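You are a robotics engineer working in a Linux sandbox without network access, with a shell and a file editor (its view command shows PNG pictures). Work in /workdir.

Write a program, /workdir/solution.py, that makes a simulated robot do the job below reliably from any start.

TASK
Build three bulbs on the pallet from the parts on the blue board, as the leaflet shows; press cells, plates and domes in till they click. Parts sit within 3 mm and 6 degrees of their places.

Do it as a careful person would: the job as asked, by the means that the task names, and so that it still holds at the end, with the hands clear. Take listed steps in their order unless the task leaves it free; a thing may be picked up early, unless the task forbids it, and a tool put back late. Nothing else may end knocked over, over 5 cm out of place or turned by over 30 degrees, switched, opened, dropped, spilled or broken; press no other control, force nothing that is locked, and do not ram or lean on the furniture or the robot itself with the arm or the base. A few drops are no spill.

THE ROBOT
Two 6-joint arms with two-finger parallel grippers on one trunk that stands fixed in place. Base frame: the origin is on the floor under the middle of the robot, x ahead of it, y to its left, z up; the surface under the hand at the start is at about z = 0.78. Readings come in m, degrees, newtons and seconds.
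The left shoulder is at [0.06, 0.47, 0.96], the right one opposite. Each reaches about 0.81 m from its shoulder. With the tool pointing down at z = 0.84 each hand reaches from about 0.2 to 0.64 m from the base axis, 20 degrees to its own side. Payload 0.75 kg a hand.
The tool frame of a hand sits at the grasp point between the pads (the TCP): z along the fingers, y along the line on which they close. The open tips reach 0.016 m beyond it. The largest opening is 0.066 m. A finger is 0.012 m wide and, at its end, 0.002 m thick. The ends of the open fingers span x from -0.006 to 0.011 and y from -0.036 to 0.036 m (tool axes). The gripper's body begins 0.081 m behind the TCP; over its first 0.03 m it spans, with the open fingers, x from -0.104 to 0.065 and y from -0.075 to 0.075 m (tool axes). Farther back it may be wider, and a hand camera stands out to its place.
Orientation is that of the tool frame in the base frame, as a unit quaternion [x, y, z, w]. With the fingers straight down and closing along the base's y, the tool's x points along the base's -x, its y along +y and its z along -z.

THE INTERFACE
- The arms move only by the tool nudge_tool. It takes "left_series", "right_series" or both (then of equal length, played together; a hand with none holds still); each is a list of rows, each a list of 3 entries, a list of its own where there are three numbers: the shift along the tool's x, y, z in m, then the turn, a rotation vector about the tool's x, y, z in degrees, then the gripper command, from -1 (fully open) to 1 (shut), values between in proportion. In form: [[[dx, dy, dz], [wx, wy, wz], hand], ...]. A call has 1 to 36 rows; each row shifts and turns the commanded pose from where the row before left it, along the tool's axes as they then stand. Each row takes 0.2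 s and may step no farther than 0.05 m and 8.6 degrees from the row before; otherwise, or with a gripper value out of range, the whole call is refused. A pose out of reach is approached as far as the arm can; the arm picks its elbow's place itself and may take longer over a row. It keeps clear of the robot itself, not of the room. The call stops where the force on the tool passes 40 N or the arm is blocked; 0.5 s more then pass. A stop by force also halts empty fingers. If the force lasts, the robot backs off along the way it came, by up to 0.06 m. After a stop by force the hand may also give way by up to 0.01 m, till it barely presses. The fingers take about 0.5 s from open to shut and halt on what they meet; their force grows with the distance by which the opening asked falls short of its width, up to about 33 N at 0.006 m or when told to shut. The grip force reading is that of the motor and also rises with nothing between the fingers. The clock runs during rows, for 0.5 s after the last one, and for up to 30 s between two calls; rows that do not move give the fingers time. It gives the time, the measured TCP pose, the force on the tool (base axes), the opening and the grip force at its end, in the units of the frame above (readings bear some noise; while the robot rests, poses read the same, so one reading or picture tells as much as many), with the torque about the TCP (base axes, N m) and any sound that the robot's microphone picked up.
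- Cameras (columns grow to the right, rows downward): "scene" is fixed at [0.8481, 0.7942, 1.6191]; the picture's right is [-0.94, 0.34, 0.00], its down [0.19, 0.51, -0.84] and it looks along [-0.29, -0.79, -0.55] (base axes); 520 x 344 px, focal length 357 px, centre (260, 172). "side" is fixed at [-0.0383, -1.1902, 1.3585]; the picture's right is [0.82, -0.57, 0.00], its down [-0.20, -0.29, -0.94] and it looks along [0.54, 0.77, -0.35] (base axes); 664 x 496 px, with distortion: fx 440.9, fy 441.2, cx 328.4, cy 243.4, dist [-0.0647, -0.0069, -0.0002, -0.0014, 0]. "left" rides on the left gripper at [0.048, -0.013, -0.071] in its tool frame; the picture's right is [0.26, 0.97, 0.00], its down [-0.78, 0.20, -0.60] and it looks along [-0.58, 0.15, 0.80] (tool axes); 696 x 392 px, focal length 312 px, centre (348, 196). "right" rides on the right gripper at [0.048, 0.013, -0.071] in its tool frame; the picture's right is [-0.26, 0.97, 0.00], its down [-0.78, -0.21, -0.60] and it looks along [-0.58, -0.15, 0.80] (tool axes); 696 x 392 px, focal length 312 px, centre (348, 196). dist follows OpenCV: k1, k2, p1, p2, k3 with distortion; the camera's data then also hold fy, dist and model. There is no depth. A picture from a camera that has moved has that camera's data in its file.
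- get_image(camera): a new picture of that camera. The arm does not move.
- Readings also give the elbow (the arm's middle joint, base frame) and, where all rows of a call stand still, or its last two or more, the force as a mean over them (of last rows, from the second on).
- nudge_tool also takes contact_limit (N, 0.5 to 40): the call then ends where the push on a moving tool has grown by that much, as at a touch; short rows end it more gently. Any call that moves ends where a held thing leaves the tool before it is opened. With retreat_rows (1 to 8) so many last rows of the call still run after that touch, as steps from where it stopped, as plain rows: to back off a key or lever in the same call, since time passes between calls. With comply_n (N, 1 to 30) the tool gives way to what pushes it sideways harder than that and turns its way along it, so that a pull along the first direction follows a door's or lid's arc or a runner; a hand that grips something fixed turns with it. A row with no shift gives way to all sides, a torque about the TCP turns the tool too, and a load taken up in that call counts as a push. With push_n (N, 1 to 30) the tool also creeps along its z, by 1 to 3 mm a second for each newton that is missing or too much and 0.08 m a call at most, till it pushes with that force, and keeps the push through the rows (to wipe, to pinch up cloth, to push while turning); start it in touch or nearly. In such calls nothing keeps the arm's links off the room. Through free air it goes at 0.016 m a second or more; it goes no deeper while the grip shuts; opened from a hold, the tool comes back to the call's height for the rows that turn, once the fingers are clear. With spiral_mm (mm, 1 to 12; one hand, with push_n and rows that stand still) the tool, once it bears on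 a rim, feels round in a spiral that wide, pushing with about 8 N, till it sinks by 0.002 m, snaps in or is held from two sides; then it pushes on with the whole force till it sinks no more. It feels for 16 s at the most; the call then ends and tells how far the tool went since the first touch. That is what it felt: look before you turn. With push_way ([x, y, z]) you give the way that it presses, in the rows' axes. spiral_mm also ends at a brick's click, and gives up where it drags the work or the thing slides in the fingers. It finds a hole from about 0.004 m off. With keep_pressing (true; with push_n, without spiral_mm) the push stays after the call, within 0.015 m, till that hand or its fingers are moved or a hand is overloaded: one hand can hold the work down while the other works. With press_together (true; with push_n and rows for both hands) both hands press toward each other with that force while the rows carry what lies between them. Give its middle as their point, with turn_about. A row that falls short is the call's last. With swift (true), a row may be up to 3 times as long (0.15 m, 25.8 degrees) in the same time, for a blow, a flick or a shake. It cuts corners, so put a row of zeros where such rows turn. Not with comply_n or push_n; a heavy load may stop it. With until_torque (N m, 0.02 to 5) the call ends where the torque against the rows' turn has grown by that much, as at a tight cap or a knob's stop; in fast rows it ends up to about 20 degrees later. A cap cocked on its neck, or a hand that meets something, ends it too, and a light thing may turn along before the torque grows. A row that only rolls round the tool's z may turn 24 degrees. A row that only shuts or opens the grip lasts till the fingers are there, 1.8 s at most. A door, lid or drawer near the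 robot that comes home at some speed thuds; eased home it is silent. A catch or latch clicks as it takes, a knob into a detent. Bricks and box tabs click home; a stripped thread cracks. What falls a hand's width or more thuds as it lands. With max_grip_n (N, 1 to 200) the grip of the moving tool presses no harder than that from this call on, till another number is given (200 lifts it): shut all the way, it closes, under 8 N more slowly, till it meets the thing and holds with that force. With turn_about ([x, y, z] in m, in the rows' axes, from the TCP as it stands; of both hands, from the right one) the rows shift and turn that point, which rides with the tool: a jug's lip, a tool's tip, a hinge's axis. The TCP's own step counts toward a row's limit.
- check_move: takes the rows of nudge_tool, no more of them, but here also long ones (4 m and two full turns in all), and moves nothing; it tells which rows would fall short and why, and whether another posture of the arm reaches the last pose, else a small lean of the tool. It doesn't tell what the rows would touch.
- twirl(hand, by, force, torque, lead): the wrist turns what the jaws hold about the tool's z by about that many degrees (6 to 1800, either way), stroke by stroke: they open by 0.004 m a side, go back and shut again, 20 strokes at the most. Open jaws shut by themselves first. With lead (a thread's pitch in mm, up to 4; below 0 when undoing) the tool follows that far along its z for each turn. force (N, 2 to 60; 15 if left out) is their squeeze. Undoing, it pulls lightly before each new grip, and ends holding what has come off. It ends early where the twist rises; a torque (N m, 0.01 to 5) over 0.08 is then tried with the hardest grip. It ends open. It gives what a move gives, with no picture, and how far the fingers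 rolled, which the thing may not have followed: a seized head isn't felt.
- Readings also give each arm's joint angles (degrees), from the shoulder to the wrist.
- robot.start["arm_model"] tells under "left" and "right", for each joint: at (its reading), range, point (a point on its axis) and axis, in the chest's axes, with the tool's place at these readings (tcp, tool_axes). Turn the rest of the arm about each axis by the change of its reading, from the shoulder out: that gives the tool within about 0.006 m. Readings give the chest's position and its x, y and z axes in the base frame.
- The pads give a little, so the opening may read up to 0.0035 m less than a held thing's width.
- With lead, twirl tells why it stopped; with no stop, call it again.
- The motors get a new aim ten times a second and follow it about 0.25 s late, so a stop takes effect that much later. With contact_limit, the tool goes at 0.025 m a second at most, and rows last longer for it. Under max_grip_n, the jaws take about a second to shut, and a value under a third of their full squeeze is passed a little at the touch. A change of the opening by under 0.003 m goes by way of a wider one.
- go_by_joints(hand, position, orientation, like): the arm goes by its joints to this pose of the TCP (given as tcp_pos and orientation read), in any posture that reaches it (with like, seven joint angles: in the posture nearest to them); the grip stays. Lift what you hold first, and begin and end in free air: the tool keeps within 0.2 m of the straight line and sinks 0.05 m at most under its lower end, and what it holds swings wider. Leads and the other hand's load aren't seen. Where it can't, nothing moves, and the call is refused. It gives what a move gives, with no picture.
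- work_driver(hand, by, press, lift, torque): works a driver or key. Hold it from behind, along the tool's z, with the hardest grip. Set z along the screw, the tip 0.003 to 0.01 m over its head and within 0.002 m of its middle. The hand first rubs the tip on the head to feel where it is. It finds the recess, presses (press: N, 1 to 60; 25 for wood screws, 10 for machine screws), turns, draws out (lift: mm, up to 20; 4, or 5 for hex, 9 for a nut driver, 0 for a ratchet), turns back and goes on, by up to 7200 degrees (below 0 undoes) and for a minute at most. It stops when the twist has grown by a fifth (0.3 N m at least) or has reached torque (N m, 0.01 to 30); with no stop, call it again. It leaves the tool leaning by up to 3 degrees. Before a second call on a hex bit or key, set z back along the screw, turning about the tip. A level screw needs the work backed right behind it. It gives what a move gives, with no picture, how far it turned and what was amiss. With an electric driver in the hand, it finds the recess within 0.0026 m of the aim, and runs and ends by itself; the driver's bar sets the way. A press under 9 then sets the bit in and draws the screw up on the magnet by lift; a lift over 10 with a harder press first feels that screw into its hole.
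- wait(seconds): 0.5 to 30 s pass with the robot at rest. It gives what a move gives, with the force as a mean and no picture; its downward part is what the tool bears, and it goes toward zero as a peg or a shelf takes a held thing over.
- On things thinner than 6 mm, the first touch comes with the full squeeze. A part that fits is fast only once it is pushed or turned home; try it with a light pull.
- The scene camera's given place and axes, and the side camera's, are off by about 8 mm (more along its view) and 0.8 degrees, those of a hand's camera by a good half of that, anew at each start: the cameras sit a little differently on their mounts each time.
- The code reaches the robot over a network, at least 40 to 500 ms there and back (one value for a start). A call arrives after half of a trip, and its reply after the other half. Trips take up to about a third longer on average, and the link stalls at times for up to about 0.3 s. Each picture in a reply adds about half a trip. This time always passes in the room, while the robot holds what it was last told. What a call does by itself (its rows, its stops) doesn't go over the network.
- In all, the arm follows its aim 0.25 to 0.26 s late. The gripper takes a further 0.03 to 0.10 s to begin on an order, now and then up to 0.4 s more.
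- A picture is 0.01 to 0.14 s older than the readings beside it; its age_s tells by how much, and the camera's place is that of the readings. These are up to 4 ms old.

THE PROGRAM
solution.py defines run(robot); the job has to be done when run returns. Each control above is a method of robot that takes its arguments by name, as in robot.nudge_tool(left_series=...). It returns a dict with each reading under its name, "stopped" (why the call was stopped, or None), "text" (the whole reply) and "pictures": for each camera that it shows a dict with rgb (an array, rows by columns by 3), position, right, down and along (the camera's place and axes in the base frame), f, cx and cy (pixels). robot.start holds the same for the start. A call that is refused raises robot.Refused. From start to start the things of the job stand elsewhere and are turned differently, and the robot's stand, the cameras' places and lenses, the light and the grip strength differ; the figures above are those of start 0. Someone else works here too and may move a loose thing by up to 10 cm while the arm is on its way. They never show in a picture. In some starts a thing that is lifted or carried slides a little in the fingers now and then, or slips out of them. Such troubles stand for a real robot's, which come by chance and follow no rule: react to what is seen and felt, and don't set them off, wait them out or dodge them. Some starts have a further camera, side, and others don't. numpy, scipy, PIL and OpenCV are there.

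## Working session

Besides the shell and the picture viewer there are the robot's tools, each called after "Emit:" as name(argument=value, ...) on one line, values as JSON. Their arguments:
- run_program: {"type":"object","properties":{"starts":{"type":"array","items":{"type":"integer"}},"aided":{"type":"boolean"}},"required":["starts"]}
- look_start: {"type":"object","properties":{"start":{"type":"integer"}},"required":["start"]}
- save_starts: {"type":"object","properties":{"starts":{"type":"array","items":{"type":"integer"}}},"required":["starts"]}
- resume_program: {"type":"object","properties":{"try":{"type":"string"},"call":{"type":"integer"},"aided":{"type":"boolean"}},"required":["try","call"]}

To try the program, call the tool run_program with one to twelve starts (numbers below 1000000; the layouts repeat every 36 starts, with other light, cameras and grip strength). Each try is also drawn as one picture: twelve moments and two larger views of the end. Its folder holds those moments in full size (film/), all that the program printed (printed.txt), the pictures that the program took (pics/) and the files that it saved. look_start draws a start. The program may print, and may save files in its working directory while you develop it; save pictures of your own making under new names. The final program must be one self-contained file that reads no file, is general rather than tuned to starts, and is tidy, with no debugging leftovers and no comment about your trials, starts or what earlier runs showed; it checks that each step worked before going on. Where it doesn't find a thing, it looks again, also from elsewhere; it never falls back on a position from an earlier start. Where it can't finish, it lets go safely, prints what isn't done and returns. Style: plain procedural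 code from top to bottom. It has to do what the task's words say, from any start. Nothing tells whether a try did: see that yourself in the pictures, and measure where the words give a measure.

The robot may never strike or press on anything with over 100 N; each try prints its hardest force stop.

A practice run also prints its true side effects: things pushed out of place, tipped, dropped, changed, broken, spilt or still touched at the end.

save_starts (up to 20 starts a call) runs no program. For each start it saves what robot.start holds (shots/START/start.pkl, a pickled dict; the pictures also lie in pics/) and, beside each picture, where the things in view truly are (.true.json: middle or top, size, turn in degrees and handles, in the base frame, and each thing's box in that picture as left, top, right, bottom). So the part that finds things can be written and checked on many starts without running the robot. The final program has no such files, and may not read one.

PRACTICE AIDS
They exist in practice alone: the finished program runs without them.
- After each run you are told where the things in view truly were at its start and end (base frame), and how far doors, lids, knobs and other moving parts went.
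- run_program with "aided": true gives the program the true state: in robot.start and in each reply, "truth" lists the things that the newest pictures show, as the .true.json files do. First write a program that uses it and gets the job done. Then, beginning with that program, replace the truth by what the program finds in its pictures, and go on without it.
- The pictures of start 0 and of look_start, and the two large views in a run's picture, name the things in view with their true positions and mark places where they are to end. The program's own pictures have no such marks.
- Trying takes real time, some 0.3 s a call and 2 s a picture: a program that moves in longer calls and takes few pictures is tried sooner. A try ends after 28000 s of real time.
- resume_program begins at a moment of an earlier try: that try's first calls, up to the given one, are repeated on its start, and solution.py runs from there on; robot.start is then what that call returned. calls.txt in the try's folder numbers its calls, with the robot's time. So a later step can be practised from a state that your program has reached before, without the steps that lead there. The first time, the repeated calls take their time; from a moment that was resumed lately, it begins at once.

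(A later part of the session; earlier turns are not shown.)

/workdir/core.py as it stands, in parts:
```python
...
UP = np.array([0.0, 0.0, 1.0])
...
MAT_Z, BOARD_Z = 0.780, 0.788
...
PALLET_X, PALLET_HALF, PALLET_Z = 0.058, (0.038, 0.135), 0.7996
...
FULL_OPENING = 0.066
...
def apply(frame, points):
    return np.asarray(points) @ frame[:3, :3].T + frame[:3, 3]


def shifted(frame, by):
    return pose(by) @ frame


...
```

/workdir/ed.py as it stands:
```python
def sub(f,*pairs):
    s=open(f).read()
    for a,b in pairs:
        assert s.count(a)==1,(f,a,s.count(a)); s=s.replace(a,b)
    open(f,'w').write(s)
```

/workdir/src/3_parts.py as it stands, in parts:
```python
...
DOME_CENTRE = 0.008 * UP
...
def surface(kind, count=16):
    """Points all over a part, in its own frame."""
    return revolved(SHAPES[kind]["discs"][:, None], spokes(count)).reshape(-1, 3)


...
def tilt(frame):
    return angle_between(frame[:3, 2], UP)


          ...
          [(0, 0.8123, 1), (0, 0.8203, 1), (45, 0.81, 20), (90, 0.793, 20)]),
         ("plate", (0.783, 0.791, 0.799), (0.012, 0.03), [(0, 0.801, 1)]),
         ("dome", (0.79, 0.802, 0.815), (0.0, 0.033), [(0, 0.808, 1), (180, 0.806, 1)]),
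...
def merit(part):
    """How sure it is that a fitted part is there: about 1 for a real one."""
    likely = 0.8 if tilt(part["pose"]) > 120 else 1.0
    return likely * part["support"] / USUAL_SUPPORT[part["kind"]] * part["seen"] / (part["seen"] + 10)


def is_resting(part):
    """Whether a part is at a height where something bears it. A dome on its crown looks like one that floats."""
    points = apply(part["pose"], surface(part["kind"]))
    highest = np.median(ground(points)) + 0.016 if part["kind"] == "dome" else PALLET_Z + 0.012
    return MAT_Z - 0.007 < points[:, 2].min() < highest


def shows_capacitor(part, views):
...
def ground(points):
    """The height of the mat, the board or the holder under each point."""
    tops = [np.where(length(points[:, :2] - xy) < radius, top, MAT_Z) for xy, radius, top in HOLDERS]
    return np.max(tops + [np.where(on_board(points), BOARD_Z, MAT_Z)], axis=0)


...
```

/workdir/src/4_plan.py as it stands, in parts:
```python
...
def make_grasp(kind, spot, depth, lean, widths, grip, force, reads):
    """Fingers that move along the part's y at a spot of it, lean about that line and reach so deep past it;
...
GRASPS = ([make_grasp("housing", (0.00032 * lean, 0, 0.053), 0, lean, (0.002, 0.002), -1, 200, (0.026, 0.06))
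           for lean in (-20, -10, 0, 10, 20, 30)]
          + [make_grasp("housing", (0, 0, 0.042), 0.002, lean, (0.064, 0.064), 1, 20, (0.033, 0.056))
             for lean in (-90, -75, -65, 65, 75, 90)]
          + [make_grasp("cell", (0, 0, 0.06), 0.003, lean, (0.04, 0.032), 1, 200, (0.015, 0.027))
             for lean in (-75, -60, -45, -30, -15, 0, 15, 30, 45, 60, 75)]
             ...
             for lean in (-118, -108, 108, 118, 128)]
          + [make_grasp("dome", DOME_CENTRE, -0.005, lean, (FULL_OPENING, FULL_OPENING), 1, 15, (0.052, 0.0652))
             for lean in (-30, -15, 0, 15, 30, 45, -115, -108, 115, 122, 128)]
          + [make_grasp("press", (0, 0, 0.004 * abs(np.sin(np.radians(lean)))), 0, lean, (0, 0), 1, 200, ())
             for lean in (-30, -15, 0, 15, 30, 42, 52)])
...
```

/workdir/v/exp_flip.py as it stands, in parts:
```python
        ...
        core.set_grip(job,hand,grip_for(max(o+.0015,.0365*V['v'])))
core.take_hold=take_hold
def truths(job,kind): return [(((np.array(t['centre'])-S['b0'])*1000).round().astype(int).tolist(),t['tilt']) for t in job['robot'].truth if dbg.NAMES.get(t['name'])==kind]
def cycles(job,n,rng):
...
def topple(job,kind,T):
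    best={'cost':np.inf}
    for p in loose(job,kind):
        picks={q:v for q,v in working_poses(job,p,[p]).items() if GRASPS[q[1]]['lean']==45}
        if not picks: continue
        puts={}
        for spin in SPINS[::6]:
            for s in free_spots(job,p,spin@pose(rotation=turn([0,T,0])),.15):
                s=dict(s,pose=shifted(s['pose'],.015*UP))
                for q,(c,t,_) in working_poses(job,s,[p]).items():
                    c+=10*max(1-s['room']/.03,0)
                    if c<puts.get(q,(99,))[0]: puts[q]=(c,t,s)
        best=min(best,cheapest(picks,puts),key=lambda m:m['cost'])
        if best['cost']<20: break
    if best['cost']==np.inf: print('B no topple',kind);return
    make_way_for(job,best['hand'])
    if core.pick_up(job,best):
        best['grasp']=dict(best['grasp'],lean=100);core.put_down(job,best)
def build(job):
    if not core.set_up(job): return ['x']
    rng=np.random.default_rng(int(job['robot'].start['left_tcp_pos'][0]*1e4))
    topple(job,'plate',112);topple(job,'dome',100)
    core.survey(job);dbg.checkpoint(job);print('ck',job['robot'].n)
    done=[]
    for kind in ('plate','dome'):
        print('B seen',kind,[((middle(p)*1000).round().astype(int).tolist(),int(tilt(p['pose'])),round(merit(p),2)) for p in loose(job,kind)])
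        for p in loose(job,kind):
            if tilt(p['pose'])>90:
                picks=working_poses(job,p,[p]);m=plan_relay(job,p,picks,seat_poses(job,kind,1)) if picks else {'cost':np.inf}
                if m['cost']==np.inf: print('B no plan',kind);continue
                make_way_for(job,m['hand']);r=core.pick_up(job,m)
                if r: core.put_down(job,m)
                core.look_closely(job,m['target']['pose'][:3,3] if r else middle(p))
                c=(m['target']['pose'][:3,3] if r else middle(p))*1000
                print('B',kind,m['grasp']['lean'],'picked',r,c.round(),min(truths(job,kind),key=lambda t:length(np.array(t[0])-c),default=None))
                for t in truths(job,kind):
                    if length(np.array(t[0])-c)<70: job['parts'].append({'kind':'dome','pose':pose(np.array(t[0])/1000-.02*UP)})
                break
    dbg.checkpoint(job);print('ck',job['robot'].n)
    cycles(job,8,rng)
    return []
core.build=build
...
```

```bash
cd /workdir; python3 - <<'E'
from ed import sub
sub('src/3_parts.py',
('''    points = apply(part["pose"], surface(part["kind"]))
    highest = np.median(ground(points)) + 0.016 if part["kind"] == "dome" else PALLET_Z + 0.012
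    return MAT_Z - 0.007 < points[:, 2].min() < highest
''','''    points = apply(part["pose"], surface(part["kind"]))
    if part["kind"] == "dome":
        return abs(points[:, 2].min() - np.median(ground(points))) < 0.016
    return MAT_Z - 0.007 < points[:, 2].min() < PALLET_Z + 0.012
'''),
('''likely = 0.8 if tilt(part["pose"]) > 120 else 1.0''','''likely = 0.8 if tilt(part["pose"]) > 120 and part["kind"] != "dome" else 1.0'''),
('''(0.012, 0.03), [(0, 0.801, 1)]),''','''(0.012, 0.03), [(0, 0.801, 1), (29, 0.806, 8)]),'''))
sub('src/4_plan.py',
('''          + [make_grasp("dome", DOME_CENTRE, -0.005, lean, (FULL_OPENING, FULL_OPENING), 1, 15, (0.052, 0.0652))
             for lean in (-30, -15, 0, 15, 30, 45, -115, -108, 115, 122, 128)]
''','''          + [make_grasp("dome", DOME_CENTRE, depth, lean, (FULL_OPENING, FULL_OPENING), 1, 15, (0.052, 0.0652))
             for depth, leans in ((-0.005, (-30, -15, 0, 15, 30, 45)), (0.003, (-115, -108, 115, 122, 128)))
             for lean in leans]
'''))
s=open('solution.py').read()
s=s.replace("core.take_hold=take_hold\n","")
s=s.replace("if GRASPS[q[1]]['lean']==45}","if abs(GRASPS[q[1]]['lean'])>=30}").replace("pose=shifted(s['pose'],.015*UP))","pose=shifted(s['pose'],.025*UP))")
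s=s.replace("topple(job,'plate',112)","topple(job,'plate',100)").replace("    cycles(job,8,rng)\n","")
s=s.replace("    done=[]\n","    print('B true',truths(job,'plate'),truths(job,'dome'))\n")
s=s.replace("for kind in ('plate','dome'):\n","for kind in ('dome','plate'):\n")
open('solution.py','w').write(s)
E
./build.sh; cp solution.py v/exp_flip.py; sed -n '/^def topple/,$p' solution.py; cat det.py | head -30
```

```text
def topple(job,kind,T):
    best={'cost':np.inf}
    for p in loose(job,kind):
        picks={q:v for q,v in working_poses(job,p,[p]).items() if abs(GRASPS[q[1]]['lean'])>=30}
        if not picks: continue
        puts={}
        for spin in SPINS[::6]:
            for s in free_spots(job,p,spin@pose(rotation=turn([0,T,0])),.15):
                s=dict(s,pose=shifted(s['pose'],.025*UP))
                for q,(c,t,_) in working_poses(job,s,[p]).items():
                    c+=10*max(1-s['room']/.03,0)
                    if c<puts.get(q,(99,))[0]: puts[q]=(c,t,s)
        best=min(best,cheapest(picks,puts),key=lambda m:m['cost'])
        if best['cost']<20: break
    if best['cost']==np.inf: print('B no topple',kind);return
    make_way_for(job,best['hand'])
    if core.pick_up(job,best):
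        best['grasp']=dict(best['grasp'],lean=100);core.put_down(job,best)
def build(job):
    if not core.set_up(job): return ['x']
    rng=np.random.default_rng(int(job['robot'].start['left_tcp_pos'][0]*1e4))
    topple(job,'plate',100);topple(job,'dome',100)
    core.survey(job);dbg.checkpoint(job);print('ck',job['robot'].n)
    print('B true',truths(job,'plate'),truths(job,'dome'))
    for kind in ('dome','plate'):
        print('B seen',kind,[((middle(p)*1000).round().astype(int).tolist(),int(tilt(p['pose'])),round(merit(p),2)) for p in loose(job,kind)])
        for p in loose(job,kind):
            if tilt(p['pose'])>90:
                picks=working_poses(job,p,[p]);m=plan_relay(job,p,picks,seat_poses(job,kind,1)) if picks else {'cost':np.inf}
                if m['cost']==np.inf: print('B no plan',kind);continue
                make_way_for(job,m['hand']);r=core.pick_up(job,m)
                if r: core.put_down(job,m)
                core.look_closely(job,m['target']['pose'][:3,3] if r else middle(p))
                c=(m['target']['pose'][:3,3] if r else middle(p))*1000
                print('B',kind,m['grasp']['lean'],'picked',r,c.round(),min(truths(job,kind),key=lambda t:length(np.array(t[0])-c),default=None))
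                for t in truths(job,kind):
                    if length(np.array(t[0])-c)<70: job['parts'].append({'kind':'dome','pose':pose(np.array(t[0])/1000-.02*UP)})
                break
    dbg.checkpoint(job);print('ck',job['robot'].n)
    return []
core.build=build
def run(robot):
    dbg.S['cap']=700
    dbg.run(robot)
from data import *
import time,sys
from multiprocessing import Pool
def one(s):
    job,T=load(s);colours(job);t0=time.time();P=find_parts(job['survey'],dict.fromkeys(KINDS,3));o=['== %d %.0fs'%(s,time.time()-t0)];good=[];fal=[]
    T=[t for t in T if t['kind']];used=set()
    for p in P:
        c=apply(p['pose'],SHAPES[p['kind']]['middle'] if p['kind']!='cell' else UP*.037)
        i=min(range(len(T)),key=lambda i:np.linalg.norm(T[i]['c']-c));t=T[i];d=np.linalg.norm(t['c']-c)*1000;dt=tilt(p['pose'])-t['tilt']
        if t['kind']==p['kind'] and d<15:
            used.add(i);good.append((merit(p),p['seen']))
            if d>3.5 or abs(dt)>6 or merit(p)<.75: o.append('  off %s %s d%.1f tilt %d%+.1f merit %.2f col %.2f n%d'%(p['kind'],c.round(3),d,t['tilt'],dt,merit(p),p['seen'],p['seen']))
        else: fal.append('%s%s t%d m%.2f c%.2f'%(p['kind'][0],c.round(2),tilt(p['pose']),merit(p),p['seen']))
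    o+=['  MISS %s %s %d'%(t['kind'],t['c'],t['tilt']) for i,t in enumerate(T) if i not in used]
    o.append('  min merit, colour %s; false %d: %s'%(np.min(good,0).round(2),len(fal),'; '.join(fal[:3])));dump(P,'v/P%d.pkl'%s)
    return '\n'.join(o)
if __name__=='__main__':
    cv2.setNumThreads(1)
    for o in Pool(2).imap(one,STARTS): print(o)
```

Emit:
run_program(starts=[260,250,203,241,259,200,201,193], aided=true)

```text
start 260: the program ran to its end; ended at 383 s after 156 calls; force stops 0; side effects: none; picture: runs/047_start260/film.png
truly, at the start (base frame, m): white housing middle [0.537, 0.16, 0.824], turned -90.0 degrees; white housing middle [0.566, 0.325, 0.824], turned 109.0 degrees; white housing middle [0.384, 0.235, 0.824], turned -130.0 degrees; wired cell middle [0.442, 0.123, 0.825], turned 101.0 degrees; light plate middle [0.358, -0.025, 0.795], turned 2.0 degrees; opal dome middle [0.537, -0.26, 0.815], turned -90.0 degrees; wired cell middle [0.459, 0.019, 0.825], turned -60.0 degrees; light plate middle [0.475, -0.404, 0.799], turned -40.0 degrees; opal dome middle [0.451, -0.302, 0.812], turned 14.0 degrees; wired cell middle [0.341, 0.062, 0.817], turned -124.0 degrees; light plate middle [0.63, -0.384, 0.787], turned -22.0 degrees; opal dome middle [0.357, -0.421, 0.805], turned 89.0 degrees; blue kit board middle [0.475, -0.05, 0.796], turned -90.0 degrees; bulb pallet middle [0.533, -0.05, 0.816], turned -90.0 degrees; bulb leaflet middle [0.717, -0.015, 0.913], turned -88.0 degrees
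truly, at the end (base frame, m): white housing middle [0.537, 0.16, 0.824], turned -90.0 degrees; white housing middle [0.566, 0.325, 0.824], turned 109.0 degrees; white housing middle [0.384, 0.235, 0.824], turned -130.0 degrees; wired cell middle [0.442, 0.123, 0.825], turned 101.0 degrees; light plate middle [0.358, -0.025, 0.795], turned 2.0 degrees; opal dome middle [0.537, -0.26, 0.815], turned -90.0 degrees; wired cell middle [0.459, 0.019, 0.825], turned -60.0 degrees; light plate middle [0.475, -0.404, 0.799], turned -40.0 degrees; opal dome middle [0.451, -0.302, 0.812], turned 14.0 degrees; wired cell middle [0.341, 0.062, 0.817], turned -124.0 degrees; light plate middle [0.473, -0.14, 0.802], turned 87.0 degrees; opal dome middle [0.365, -0.218, 0.808], turned 107.0 degrees; battery middle [0.388, -0.681, 0.793], turned -4.0 degrees; driver board middle [0.409, -0.7, 0.786], turned to -0.0 degrees (shut 0.0, open 170.0); driver board middle [0.462, -0.682, 0.786], turned to -0.0 degrees (shut 0.0, open 170.0); battery middle [0.487, -0.704, 0.793], turned 174.0 degrees
truly, parts that move: driver board turns from 0 (shut) to 170 (open) degrees: -0 at the start, -0 to -0 on the way, -0 at the end; driver board turns from 0 (shut) to 170 (open) degrees: -0 at the start, -0 to -0 on the way, -0 at the end; driver board turns from 0 (shut) to 170 (open) degrees: -0 at the start, -0 to -0 on the way, -0 at the end; green press button slides from 0 (shut) to 5 (open) mm: -0 at the start, -0 to -0 on the way, -0 at the end; press ram slides from 0 (shut) to 105 (open) mm: 0 at the start, 0 to 0 on the way, 0 at the end; battery lead turns from 0 (shut) to 110 (open) degrees: -0 at the start, -0 to -0 on the way, -0 at the end
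ck 129
B true [([-117, 25, 795], 0), ([0, -354, 799], 7), ([-2, -90, 802], 14)] [([62, -210, 815], 0), ([-24, -252, 812], 7), ([-58, -69, 809], 153)]
B seen dome [([-25, -251, 813], 4, 1.05), ([59, -210, 816], 13, 0.93), ([-57, -69, 810], 152, 0.84)]
B dome -108 picked True [-100.0 -168.0  832.0] ([-110, -168, 808], 0)
B seen plate [([-117, 25, 796], 0, 1.01), ([0, -354, 800], 8, 1.01), ([-2, -90, 802], 13, 0.86)]
ck 155
All three bulbs are built.
END h0 c0 p0 d0 calls 156 t 383 cpu 67 MB 369

start 250: the program ran to its end; ended at 422 s after 165 calls; force stops 0; side effects: none; picture: runs/047_start250/film.png
truly, at the start (base frame, m): white housing middle [0.349, 0.162, 0.824], turned 23.0 degrees; white housing middle [0.553, 0.336, 0.803], turned 71.0 degrees; white housing middle [0.287, 0.327, 0.824], turned -49.0 degrees; wired cell middle [0.545, 0.241, 0.817], turned 115.0 degrees; light plate middle [0.293, -0.061, 0.803], turned 132.0 degrees; opal dome middle [0.259, -0.291, 0.81], turned -37.0 degrees; wired cell middle [0.232, 0.019, 0.817], turned -97.0 degrees; light plate middle [0.292, -0.173, 0.804], turned -19.0 degrees; opal dome middle [0.525, -0.389, 0.804], turned -122.0 degrees; wired cell middle [0.366, -0.293, 0.825], turned -179.0 degrees; light plate middle [0.422, -0.467, 0.787], turned 93.0 degrees; opal dome middle [0.297, -0.473, 0.8], turned 150.0 degrees; bulb pallet middle [0.433, -0.05, 0.816], turned -90.0 degrees; blue kit board middle [0.375, -0.05, 0.796], turned -90.0 degrees; bulb leaflet middle [0.609, -0.054, 0.913], turned -90.0 degrees; empty housing middle [0.735, 0.348, 0.812], turned -35.0 degrees
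truly, at the end (base frame, m): white housing middle [0.349, 0.162, 0.824], turned 23.0 degrees; white housing middle [0.553, 0.336, 0.803], turned 71.0 degrees; white housing middle [0.287, 0.327, 0.824], turned -48.0 degrees; wired cell middle [0.545, 0.241, 0.817], turned 115.0 degrees; light plate middle [0.293, -0.06, 0.803], turned 132.0 degrees; opal dome middle [0.259, -0.291, 0.81], turned -37.0 degrees; wired cell middle [0.232, 0.019, 0.817], turned -97.0 degrees; light plate middle [0.292, -0.173, 0.804], turned -19.0 degrees; opal dome middle [0.447, -0.341, 0.814], turned 23.0 degrees; wired cell middle [0.366, -0.293, 0.825], turned -180.0 degrees; light plate middle [0.375, -0.249, 0.795], turned 81.0 degrees; opal dome middle [0.297, -0.473, 0.8], turned 150.0 degrees; battery middle [0.288, -0.68, 0.793], turned -4.0 degrees; driver board middle [0.362, -0.682, 0.786], turned to -0.0 degrees (shut 0.0, open 170.0); driver board middle [0.309, -0.7, 0.786], turned to -0.0 degrees (shut 0.0, open 170.0); battery middle [0.387, -0.704, 0.793], turned 174.0 degrees
truly, parts that move: driver board turns from 0 (shut) to 170 (open) degrees: -0 at the start, -0 to -0 on the way, -0 at the end; driver board turns from 0 (shut) to 170 (open) degrees: -0 at the start, -0 to -0 on the way, -0 at the end; driver board turns from 0 (shut) to 170 (open) degrees: -0 at the start, -0 to -0 on the way, -0 at the end; green press button slides from 0 (shut) to 5 (open) mm: -0 at the start, -0 to -0 on the way, -0 at the end; press ram slides from 0 (shut) to 105 (open) mm: 0 at the start, 0 to 0 on the way, 0 at the end; battery lead turns from 0 (shut) to 110 (open) degrees: 0 at the start, 0 to 0 on the way, 0 at the end; driver board turns from 0 (shut) to 170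 (open) degrees: 0 at the start, 0 to 0 on the way, 0 at the end
ck 137
B true [([-82, -10, 803], 15), ([-83, -123, 804], 0), ([0, -199, 795], 0)] [([-116, -241, 810], 16), ([-26, -177, 810], 148), ([-78, -423, 800], 0)]
B seen dome [([-117, -241, 811], 17, 1.08), ([-78, -422, 802], 0, 1.03), ([-26, -177, 812], 149, 0.9)]
B dome 122 picked True [  70.0 -288.0  832.0] ([72, -291, 814], 12)
B seen plate [([-82, -11, 803], 15, 0.98), ([-83, -123, 805], 0, 0.95)]
ck 164
All three bulbs are built.
END h0 c0 p0 d0 calls 165 t 422 cpu 85 MB 383

start 203: the program ran to its end; ended at 531 s after 177 calls; force stops 0; side effects: none; picture: runs/047_start203/film.png
truly, at the start (base frame, m): white housing middle [0.368, 0.139, 0.824], turned -94.0 degrees; white housing middle [0.261, 0.212, 0.824], turned 2.0 degrees; white housing middle [0.274, 0.042, 0.824], turned 115.0 degrees; wired cell middle [0.35, 0.381, 0.817], turned 41.0 degrees; light plate middle [0.305, -0.085, 0.804], turned -90.0 degrees; opal dome middle [0.407, -0.449, 0.805], turned -133.0 degrees; wired cell middle [0.439, 0.193, 0.825], turned 172.0 degrees; light plate middle [0.305, -0.18, 0.804], turned -20.0 degrees; opal dome middle [0.526, -0.408, 0.804], turned -169.0 degrees; wired cell middle [0.275, 0.309, 0.825], turned 160.0 degrees; light plate middle [0.309, -0.303, 0.802], turned -168.0 degrees; opal dome middle [0.297, -0.458, 0.804], turned -168.0 degrees; blue kit board middle [0.375, -0.05, 0.796], turned -90.0 degrees; bulb pallet middle [0.433, -0.05, 0.816], turned -90.0 degrees; bulb leaflet middle [0.625, -0.025, 0.913], turned -90.0 degrees; empty housing middle [0.735, 0.348, 0.812], turned -35.0 degrees
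truly, at the end (base frame, m): white housing middle [0.368, 0.139, 0.824], turned -94.0 degrees; white housing middle [0.261, 0.212, 0.824], turned 2.0 degrees; white housing middle [0.274, 0.042, 0.824], turned 115.0 degrees; wired cell middle [0.35, 0.381, 0.817], turned 41.0 degrees; light plate middle [0.305, -0.085, 0.804], turned -90.0 degrees; opal dome middle [0.338, -0.195, 0.813], turned -66.0 degrees; wired cell middle [0.439, 0.193, 0.825], turned 172.0 degrees; light plate middle [0.381, -0.256, 0.799], turned -146.0 degrees; opal dome middle [0.526, -0.408, 0.804], turned -169.0 degrees; wired cell middle [0.275, 0.31, 0.825], turned 160.0 degrees; light plate middle [0.309, -0.303, 0.802], turned -168.0 degrees; opal dome middle [0.297, -0.458, 0.804], turned -168.0 degrees; battery middle [0.288, -0.68, 0.793], turned -4.0 degrees; driver board middle [0.362, -0.682, 0.786], turned to -0.0 degrees (shut 0.0, open 170.0); driver board middle [0.309, -0.7, 0.786], turned to -0.0 degrees (shut 0.0, open 170.0); battery middle [0.387, -0.704, 0.793], turned 174.0 degrees
truly, parts that move: driver board turns from 0 (shut) to 170 (open) degrees: -0 at the start, -0 to -0 on the way, -0 at the end; driver board turns from 0 (shut) to 170 (open) degrees: -0 at the start, -0 to -0 on the way, -0 at the end; driver board turns from 0 (shut) to 170 (open) degrees: -0 at the start, -0 to -0 on the way, -0 at the end; green press button slides from 0 (shut) to 5 (open) mm: -0 at the start, -0 to -0 on the way, -0 at the end; battery lead turns from 0 (shut) to 110 (open) degrees: -0 at the start, -0 to -0 on the way, -0 at the end; press ram slides from 0 (shut) to 105 (open) mm: 0 at the start, 0 to 0 on the way, 0 at the end
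ck 146
B true [([-70, -35, 804], 0), ([6, -206, 799], 8), ([-66, -253, 802], 14)] [([-23, -193, 811], 145), ([151, -358, 804], 8), ([-78, -408, 804], 8)]
B seen dome [([150, -358, 804], 7, 1.05), ([-78, -407, 806], 7, 1.04), ([-23, -193, 812], 145, 0.86)]
B dome 115 picked True [ -30.0 -156.0  832.0] ([-37, -145, 813], 10)
B seen plate [([-66, -253, 803], 15, 0.94), ([-70, -35, 805], 1, 0.92)]
ck 176
All three bulbs are built.
END h0 c0 p0 d0 calls 177 t 531 cpu 156 MB 391

start 241: the program ran to its end; ended at 307 s after 131 calls; force stops 0; side effects: none; picture: runs/047_start241/film.png
truly, at the start (base frame, m): white housing middle [0.437, 0.06, 0.824], turned -90.0 degrees; white housing middle [0.569, 0.155, 0.816], turned 52.0 degrees; white housing middle [0.341, 0.114, 0.824], turned 13.0 degrees; wired cell middle [0.436, 0.201, 0.825], turned 117.0 degrees; light plate middle [0.276, -0.17, 0.801], turned 116.0 degrees; opal dome middle [0.531, -0.43, 0.8], turned -1.0 degrees; wired cell middle [0.343, -0.026, 0.825], turned 43.0 degrees; light plate middle [0.305, -0.28, 0.804], turned -20.0 degrees; opal dome middle [0.415, -0.561, 0.804], turned 132.0 degrees; wired cell middle [0.356, -0.148, 0.825], turned -64.0 degrees; light plate middle [0.332, -0.373, 0.803], turned -85.0 degrees; opal dome middle [0.32, -0.478, 0.815], turned -90.0 degrees; blue kit board middle [0.375, -0.15, 0.796], turned -90.0 degrees; bulb pallet middle [0.433, -0.15, 0.816], turned -90.0 degrees; bulb leaflet middle [0.615, -0.155, 0.913], turned -90.0 degrees
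truly, at the end (base frame, m): white housing middle [0.437, 0.06, 0.824], turned -90.0 degrees; white housing middle [0.569, 0.155, 0.816], turned 52.0 degrees; white housing middle [0.341, 0.114, 0.824], turned 13.0 degrees; wired cell middle [0.436, 0.201, 0.825], turned 117.0 degrees; light plate middle [0.276, -0.17, 0.801], turned 116.0 degrees; opal dome middle [0.531, -0.43, 0.8], turned -1.0 degrees; wired cell middle [0.343, -0.026, 0.825], turned 43.0 degrees; light plate middle [0.381, -0.071, 0.811], turned -95.0 degrees; opal dome middle [0.367, -0.266, 0.808], turned -97.0 degrees; wired cell middle [0.356, -0.148, 0.825], turned -64.0 degrees; light plate middle [0.332, -0.373, 0.803], turned -85.0 degrees; opal dome middle [0.32, -0.478, 0.815], turned -90.0 degrees; green press button middle [0.646, -0.491, 0.857], slid to -0.0 (shut 0.0, open 0.005); battery middle [0.288, -0.78, 0.793], turned -4.0 degrees; driver board middle [0.362, -0.782, 0.786], turned to -0.0 degrees (shut 0.0, open 170.0); blue kit board middle [0.375, -0.15, 0.796], turned -90.0 degrees
truly, parts that move: green press button slides from 0 (shut) to 5 (open) mm: -0 at the start, -0 to -0 on the way, -0 at the end; driver board turns from 0 (shut) to 170 (open) degrees: -0 at the start, -0 to -0 on the way, -0 at the end; press ram slides from 0 (shut) to 105 (open) mm: 0 at the start, 0 to 0 on the way, 0 at the end; driver board turns from 0 (shut) to 170 (open) degrees: -0 at the start, -0 to -0 on the way, -0 at the end; driver board turns from 0 (shut) to 170 (open) degrees: -0 at the start, -0 to -0 on the way, -0 at the end; battery lead turns from 0 (shut) to 110 (open) degrees: -0 at the start, -0 to -0 on the way, -0 at the end
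ck 130
B true [([-99, -20, 801], 13), ([6, 79, 811], 35), ([-43, -223, 803], 15)] [([156, -280, 800], 0), ([-8, -116, 808], 180), ([-55, -328, 815], 0)]
B seen dome [([-55, -328, 816], 0, 0.96), ([-8, -116, 810], 178, 0.96), ([156, -280, 801], 0, 0.95)]
B no plan dome
B seen plate [([-42, -223, 803], 15, 1.01), ([-99, -20, 802], 13, 0.99)]
ck 130
All three bulbs are built.
END h0 c0 p0 d0 calls 131 t 307 cpu 65 MB 337

start 259: the program ran to its end; ended at 367 s after 138 calls; force stops 0; side effects: none; picture: runs/047_start259/film.png
truly, at the start (base frame, m): white housing middle [0.451, 0.14, 0.824], turned -2.0 degrees; white housing middle [0.645, 0.277, 0.816], turned 57.0 degrees; white housing middle [0.42, 0.266, 0.824], turned -47.0 degrees; wired cell middle [0.434, 0.078, 0.825], turned 3.0 degrees; light plate middle [0.431, -0.08, 0.795], turned -84.0 degrees; opal dome middle [0.574, -0.375, 0.812], turned 20.0 degrees; wired cell middle [0.382, 0.12, 0.825], turned -94.0 degrees; light plate middle [0.417, -0.217, 0.804], turned 2.0 degrees; opal dome middle [0.455, -0.528, 0.8], turned 176.0 degrees; wired cell middle [0.332, -0.233, 0.817], turned -7.0 degrees; light plate middle [0.435, -0.313, 0.802], turned -4.0 degrees; opal dome middle [0.42, -0.428, 0.815], turned -90.0 degrees; blue kit board middle [0.475, -0.1, 0.796], turned -90.0 degrees; bulb pallet middle [0.533, -0.1, 0.816], turned -90.0 degrees
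truly, at the end (base frame, m): white housing middle [0.451, 0.14, 0.824], turned -2.0 degrees; white housing middle [0.645, 0.277, 0.816], turned 57.0 degrees; white housing middle [0.42, 0.266, 0.824], turned -47.0 degrees; wired cell middle [0.434, 0.078, 0.825], turned 3.0 degrees; light plate middle [0.431, -0.08, 0.795], turned -84.0 degrees; opal dome middle [0.574, -0.375, 0.812], turned 20.0 degrees; wired cell middle [0.382, 0.12, 0.825], turned -94.0 degrees; light plate middle [0.417, -0.217, 0.804], turned 3.0 degrees; opal dome middle [0.445, -0.26, 0.808], turned -82.0 degrees; wired cell middle [0.332, -0.233, 0.817], turned -7.0 degrees; light plate middle [0.482, 0.038, 0.804], turned 136.0 degrees; opal dome middle [0.42, -0.428, 0.815], turned -90.0 degrees; battery middle [0.388, -0.73, 0.793], turned -4.0 degrees; driver board middle [0.409, -0.75, 0.786], turned to -0.0 degrees (shut 0.0, open 170.0); driver board middle [0.462, -0.732, 0.786], turned to -0.0 degrees (shut 0.0, open 170.0); battery middle [0.487, -0.754, 0.793], turned 174.0 degrees
truly, parts that move: driver board turns from 0 (shut) to 170 (open) degrees: -0 at the start, -0 to -0 on the way, -0 at the end; green press button slides from 0 (shut) to 5 (open) mm: -0 at the start, -0 to -0 on the way, -0 at the end; press ram slides from 0 (shut) to 105 (open) mm: 0 at the start, 0 to 0 on the way, 0 at the end; driver board turns from 0 (shut) to 170 (open) degrees: -0 at the start, -0 to -0 on the way, -0 at the end; driver board turns from 0 (shut) to 170 (open) degrees: -0 at the start, -0 to -0 on the way, -0 at the end; battery lead turns from 0 (shut) to 110 (open) degrees: 0 at the start, 0 to 0 on the way, -0 at the end; battery lead turns from 0 (shut) to 110 (open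) degrees: 0 at the start, 0 to 0 on the way, 0 at the end; battery lead turns from 0 (shut) to 110 (open) degrees: 0 at the start, 0 to 0 on the way, 0 at the end
ck 129
B true [([-44, 20, 795], 0), ([-58, -117, 804], 0), ([7, 138, 804], 17)] [([99, -275, 812], 7), ([-30, -160, 808], 170), ([-55, -328, 815], 0)]
B seen dome [([99, -275, 812], 6, 1.05), ([-30, -160, 809], 170, 0.99), ([-55, -328, 816], 0, 0.99)]
B dome -108 picked False [ -30.0 -160.0  809.0] ([-30, -160, 808], 170)
B seen plate [([8, 139, 804], 16, 0.95), ([-44, 20, 796], 1, 0.92), ([-58, -117, 804], 1, 0.88)]
ck 137
All three bulbs are built.
END h0 c0 p0 d0 calls 138 t 367 cpu 65 MB 377

start 200: the program ran to its end; ended at 304 s after 113 calls; force stops 0; side effects: none; picture: runs/047_start200/film.png
truly, at the start (base frame, m): white housing middle [0.41, 0.101, 0.824], turned -161.0 degrees; white housing middle [0.546, 0.216, 0.816], turned -95.0 degrees; white housing middle [0.327, 0.237, 0.824], turned 174.0 degrees; wired cell middle [0.246, -0.05, 0.817], turned -48.0 degrees; light plate middle [0.305, -0.135, 0.804], turned -90.0 degrees; opal dome middle [0.295, -0.516, 0.8], turned -16.0 degrees; wired cell middle [0.268, 0.025, 0.825], turned 178.0 degrees; light plate middle [0.285, -0.211, 0.802], turned -3.0 degrees; opal dome middle [0.394, -0.521, 0.8], turned 8.0 degrees; wired cell middle [0.289, 0.138, 0.825], turned 49.0 degrees; light plate middle [0.276, -0.341, 0.801], turned -85.0 degrees; opal dome middle [0.537, -0.422, 0.8], turned -98.0 degrees; blue kit board middle [0.375, -0.1, 0.796], turned -90.0 degrees; bulb pallet middle [0.433, -0.1, 0.816], turned -90.0 degrees; bulb leaflet middle [0.62, -0.11, 0.913], turned -91.0 degrees
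truly, at the end (base frame, m): white housing middle [0.41, 0.101, 0.824], turned -161.0 degrees; white housing middle [0.546, 0.216, 0.816], turned -95.0 degrees; white housing middle [0.327, 0.237, 0.824], turned 174.0 degrees; wired cell middle [0.246, -0.05, 0.817], turned -48.0 degrees; light plate middle [0.366, -0.388, 0.797], turned -37.0 degrees; opal dome middle [0.295, -0.516, 0.8], turned -16.0 degrees; wired cell middle [0.268, 0.025, 0.825], turned 178.0 degrees; light plate middle [0.285, -0.211, 0.802], turned -3.0 degrees; opal dome middle [0.394, -0.521, 0.8], turned 8.0 degrees; wired cell middle [0.289, 0.138, 0.825], turned 49.0 degrees; light plate middle [0.276, -0.341, 0.801], turned -85.0 degrees; opal dome middle [0.55, -0.369, 0.8], turned -91.0 degrees; battery middle [0.288, -0.73, 0.793], turned -4.0 degrees; driver board middle [0.362, -0.732, 0.786], turned to -0.0 degrees (shut 0.0, open 170.0); driver board middle [0.309, -0.75, 0.786], turned to -0.0 degrees (shut 0.0, open 170.0); battery middle [0.387, -0.754, 0.793], turned 174.0 degrees
truly, parts that move: driver board turns from 0 (shut) to 170 (open) degrees: -0 at the start, -0 to -0 on the way, -0 at the end; driver board turns from 0 (shut) to 170 (open) degrees: -0 at the start, -0 to -0 on the way, -0 at the end; driver board turns from 0 (shut) to 170 (open) degrees: -0 at the start, -0 to -0 on the way, -0 at the end; green press button slides from 0 (shut) to 5 (open) mm: -0 at the start, -0 to -0 on the way, -0 at the end; press ram slides from 0 (shut) to 105 (open) mm: 0 at the start, 0 to 0 on the way, 0 at the end; battery lead turns from 0 (shut) to 110 (open) degrees: -0 at the start, -0 to -0 on the way, 0 at the end
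ck 112
B true [([-9, -288, 797], 152), ([-90, -111, 802], 14), ([-99, -241, 801], 13)] [([-80, -416, 800], 0), ([19, -421, 800], 0), ([175, -269, 800], 0)]
B seen dome [([19, -421, 801], 0, 1.05), ([-80, -416, 802], 0, 1.01), ([175, -269, 801], 0, 0.96)]
B seen plate [([-99, -241, 802], 13, 1.01), ([-90, -111, 803], 15, 0.94)]
ck 112
All three bulbs are built.
END h0 c0 p0 d0 calls 113 t 304 cpu 69 MB 355

start 201: the program ran to its end; ended at 323 s after 135 calls; force stops 0; side effects: none; picture: runs/047_start201/film.png
truly, at the start (base frame, m): white housing middle [0.266, 0.126, 0.824], turned -3.0 degrees; white housing middle [0.372, 0.327, 0.824], turned -168.0 degrees; white housing middle [0.352, 0.21, 0.824], turned 9.0 degrees; wired cell middle [0.528, 0.242, 0.817], turned 112.0 degrees; light plate middle [0.343, -0.055, 0.8], turned 107.0 degrees; opal dome middle [0.452, -0.47, 0.8], turned -115.0 degrees; wired cell middle [0.441, 0.247, 0.825], turned 28.0 degrees; light plate middle [0.322, -0.16, 0.803], turned 175.0 degrees; opal dome middle [0.437, -0.372, 0.815], turned -90.0 degrees; wired cell middle [0.409, -0.212, 0.825], turned 177.0 degrees; light plate middle [0.422, -0.27, 0.805], turned 97.0 degrees; opal dome middle [0.311, -0.316, 0.815], turned 72.0 degrees; blue kit board middle [0.375, -0.05, 0.796], turned -90.0 degrees; bulb pallet middle [0.433, -0.05, 0.816], turned -90.0 degrees; bulb leaflet middle [0.625, -0.05, 0.913], turned -90.0 degrees; green press button middle [0.646, -0.391, 0.857], slid to -0.0 (shut 0.0, open 0.005)
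truly, at the end (base frame, m): white housing middle [0.266, 0.126, 0.824], turned -3.0 degrees; white housing middle [0.372, 0.327, 0.824], turned -168.0 degrees; white housing middle [0.352, 0.21, 0.824], turned 9.0 degrees; wired cell middle [0.528, 0.242, 0.817], turned 112.0 degrees; light plate middle [0.466, 0.291, 0.807], turned -176.0 degrees; opal dome middle [0.452, -0.47, 0.8], turned -115.0 degrees; wired cell middle [0.441, 0.247, 0.825], turned 27.0 degrees; light plate middle [0.322, -0.16, 0.803], turned 175.0 degrees; opal dome middle [0.353, -0.203, 0.808], turned -99.0 degrees; wired cell middle [0.409, -0.212, 0.825], turned 177.0 degrees; light plate middle [0.422, -0.27, 0.805], turned 97.0 degrees; opal dome middle [0.311, -0.316, 0.815], turned 72.0 degrees; battery middle [0.451, -0.68, 0.793], turned 3.0 degrees; press ram middle [0.726, -0.496, 1.079], slid to 0.0 (shut 0.0, open 0.105); driver board middle [0.362, -0.682, 0.786], turned to -0.0 degrees (shut 0.0, open 170.0); battery middle [0.387, -0.704, 0.793], turned 174.0 degrees
truly, parts that move: green press button slides from 0 (shut) to 5 (open) mm: -0 at the start, -0 to -0 on the way, -0 at the end; driver board turns from 0 (shut) to 170 (open) degrees: -0 at the start, -0 to -0 on the way, -0 at the end; driver board turns from 0 (shut) to 170 (open) degrees: -0 at the start, -0 to -0 on the way, -0 at the end; driver board turns from 0 (shut) to 170 (open) degrees: -0 at the start, -0 to -0 on the way, -0 at the end; press ram slides from 0 (shut) to 105 (open) mm: 0 at the start, 0 to 0 on the way, 0 at the end
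ck 134
B true [([91, 341, 807], 26), ([-53, -110, 803], 15), ([47, -220, 805], 0)] [([77, -420, 800], 0), ([-22, -153, 808], 169), ([-64, -266, 815], 5)]
B seen dome [([77, -419, 801], 0, 1.01), ([-22, -153, 810], 167, 0.96), ([-64, -266, 816], 5, 0.92)]
B no plan dome
B seen plate [([47, -220, 806], 1, 0.98), ([-53, -110, 803], 16, 0.82)]
ck 134
All three bulbs are built.
END h0 c0 p0 d0 calls 135 t 323 cpu 75 MB 373

start 193: the program ran to its end; ended at 356 s after 149 calls; force stops 0; side effects: none; picture: runs/047_start193/film.png
truly, at the start (base frame, m): white housing middle [0.437, 0.01, 0.824], turned -90.0 degrees; white housing middle [0.326, 0.225, 0.816], turned 101.0 degrees; white housing middle [0.33, 0.034, 0.824], turned 76.0 degrees; wired cell middle [0.352, -0.088, 0.825], turned 143.0 degrees; light plate middle [0.275, -0.234, 0.802], turned 85.0 degrees; opal dome middle [0.437, -0.41, 0.815], turned -90.0 degrees; wired cell middle [0.359, -0.155, 0.825], turned 77.0 degrees; light plate middle [0.27, -0.321, 0.8], turned 22.0 degrees; opal dome middle [0.486, -0.559, 0.807], turned 160.0 degrees; wired cell middle [0.241, -0.072, 0.817], turned -8.0 degrees; light plate middle [0.262, -0.414, 0.798], turned -170.0 degrees; opal dome middle [0.319, -0.608, 0.804], turned 61.0 degrees; bulb pallet middle [0.433, -0.2, 0.816], turned -90.0 degrees; blue kit board middle [0.375, -0.2, 0.796], turned -90.0 degrees; bulb leaflet middle [0.625, -0.2, 0.913], turned -90.0 degrees
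truly, at the end (base frame, m): white housing middle [0.437, 0.01, 0.824], turned -90.0 degrees; white housing middle [0.326, 0.225, 0.816], turned 101.0 degrees; white housing middle [0.33, 0.034, 0.824], turned 76.0 degrees; wired cell middle [0.352, -0.088, 0.825], turned 143.0 degrees; light plate middle [0.364, -0.268, 0.795], turned 109.0 degrees; opal dome middle [0.437, -0.41, 0.815], turned -90.0 degrees; wired cell middle [0.359, -0.155, 0.825], turned 77.0 degrees; light plate middle [0.27, -0.321, 0.8], turned 22.0 degrees; opal dome middle [0.486, -0.559, 0.807], turned 160.0 degrees; wired cell middle [0.241, -0.072, 0.817], turned -8.0 degrees; light plate middle [0.262, -0.414, 0.798], turned -170.0 degrees; opal dome middle [0.331, -0.271, 0.818], turned -125.0 degrees; blue kit board middle [0.375, -0.2, 0.796], turned -90.0 degrees; bulb pallet middle [0.433, -0.2, 0.816], turned -90.0 degrees; green press button middle [0.646, -0.541, 0.857], slid to -0.0 (shut 0.0, open 0.005)
truly, parts that move: green press button slides from 0 (shut) to 5 (open) mm: -0 at the start, -0 to -0 on the way, -0 at the end; press ram slides from 0 (shut) to 105 (open) mm: 0 at the start, 0 to 0 on the way, 0 at the end; driver board turns from 0 (shut) to 170 (open) degrees: -0 at the start, -0 to -0 on the way, -0 at the end; driver board turns from 0 (shut) to 170 (open) degrees: -0 at the start, -0 to -0 on the way, -0 at the end; battery lead turns from 0 (shut) to 110 (open) degrees: -0 at the start, -0 to -0 on the way, -0 at the end; driver board turns from 0 (shut) to 170 (open) degrees: -0 at the start, -0 to -0 on the way, -0 at the end
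ck 123
B true [([-11, -68, 795], 0), ([-105, -121, 800], 16), ([-113, -214, 798], 16)] [([62, -210, 815], 0), ([111, -359, 807], 15), ([-16, -94, 811], 152)]
B seen dome [([111, -359, 808], 14, 0.93), ([62, -210, 816], 0, 0.86), ([-16, -95, 810], 153, 0.85)]
B dome 122 picked True [-40.0 -60.0 832.0] ([-44, -71, 818], 23)
B seen plate [([-113, -214, 798], 16, 0.98), ([-105, -121, 801], 16, 0.97)]
ck 148
All three bulbs are built.
END h0 c0 p0 d0 calls 149 t 356 cpu 83 MB 378
```

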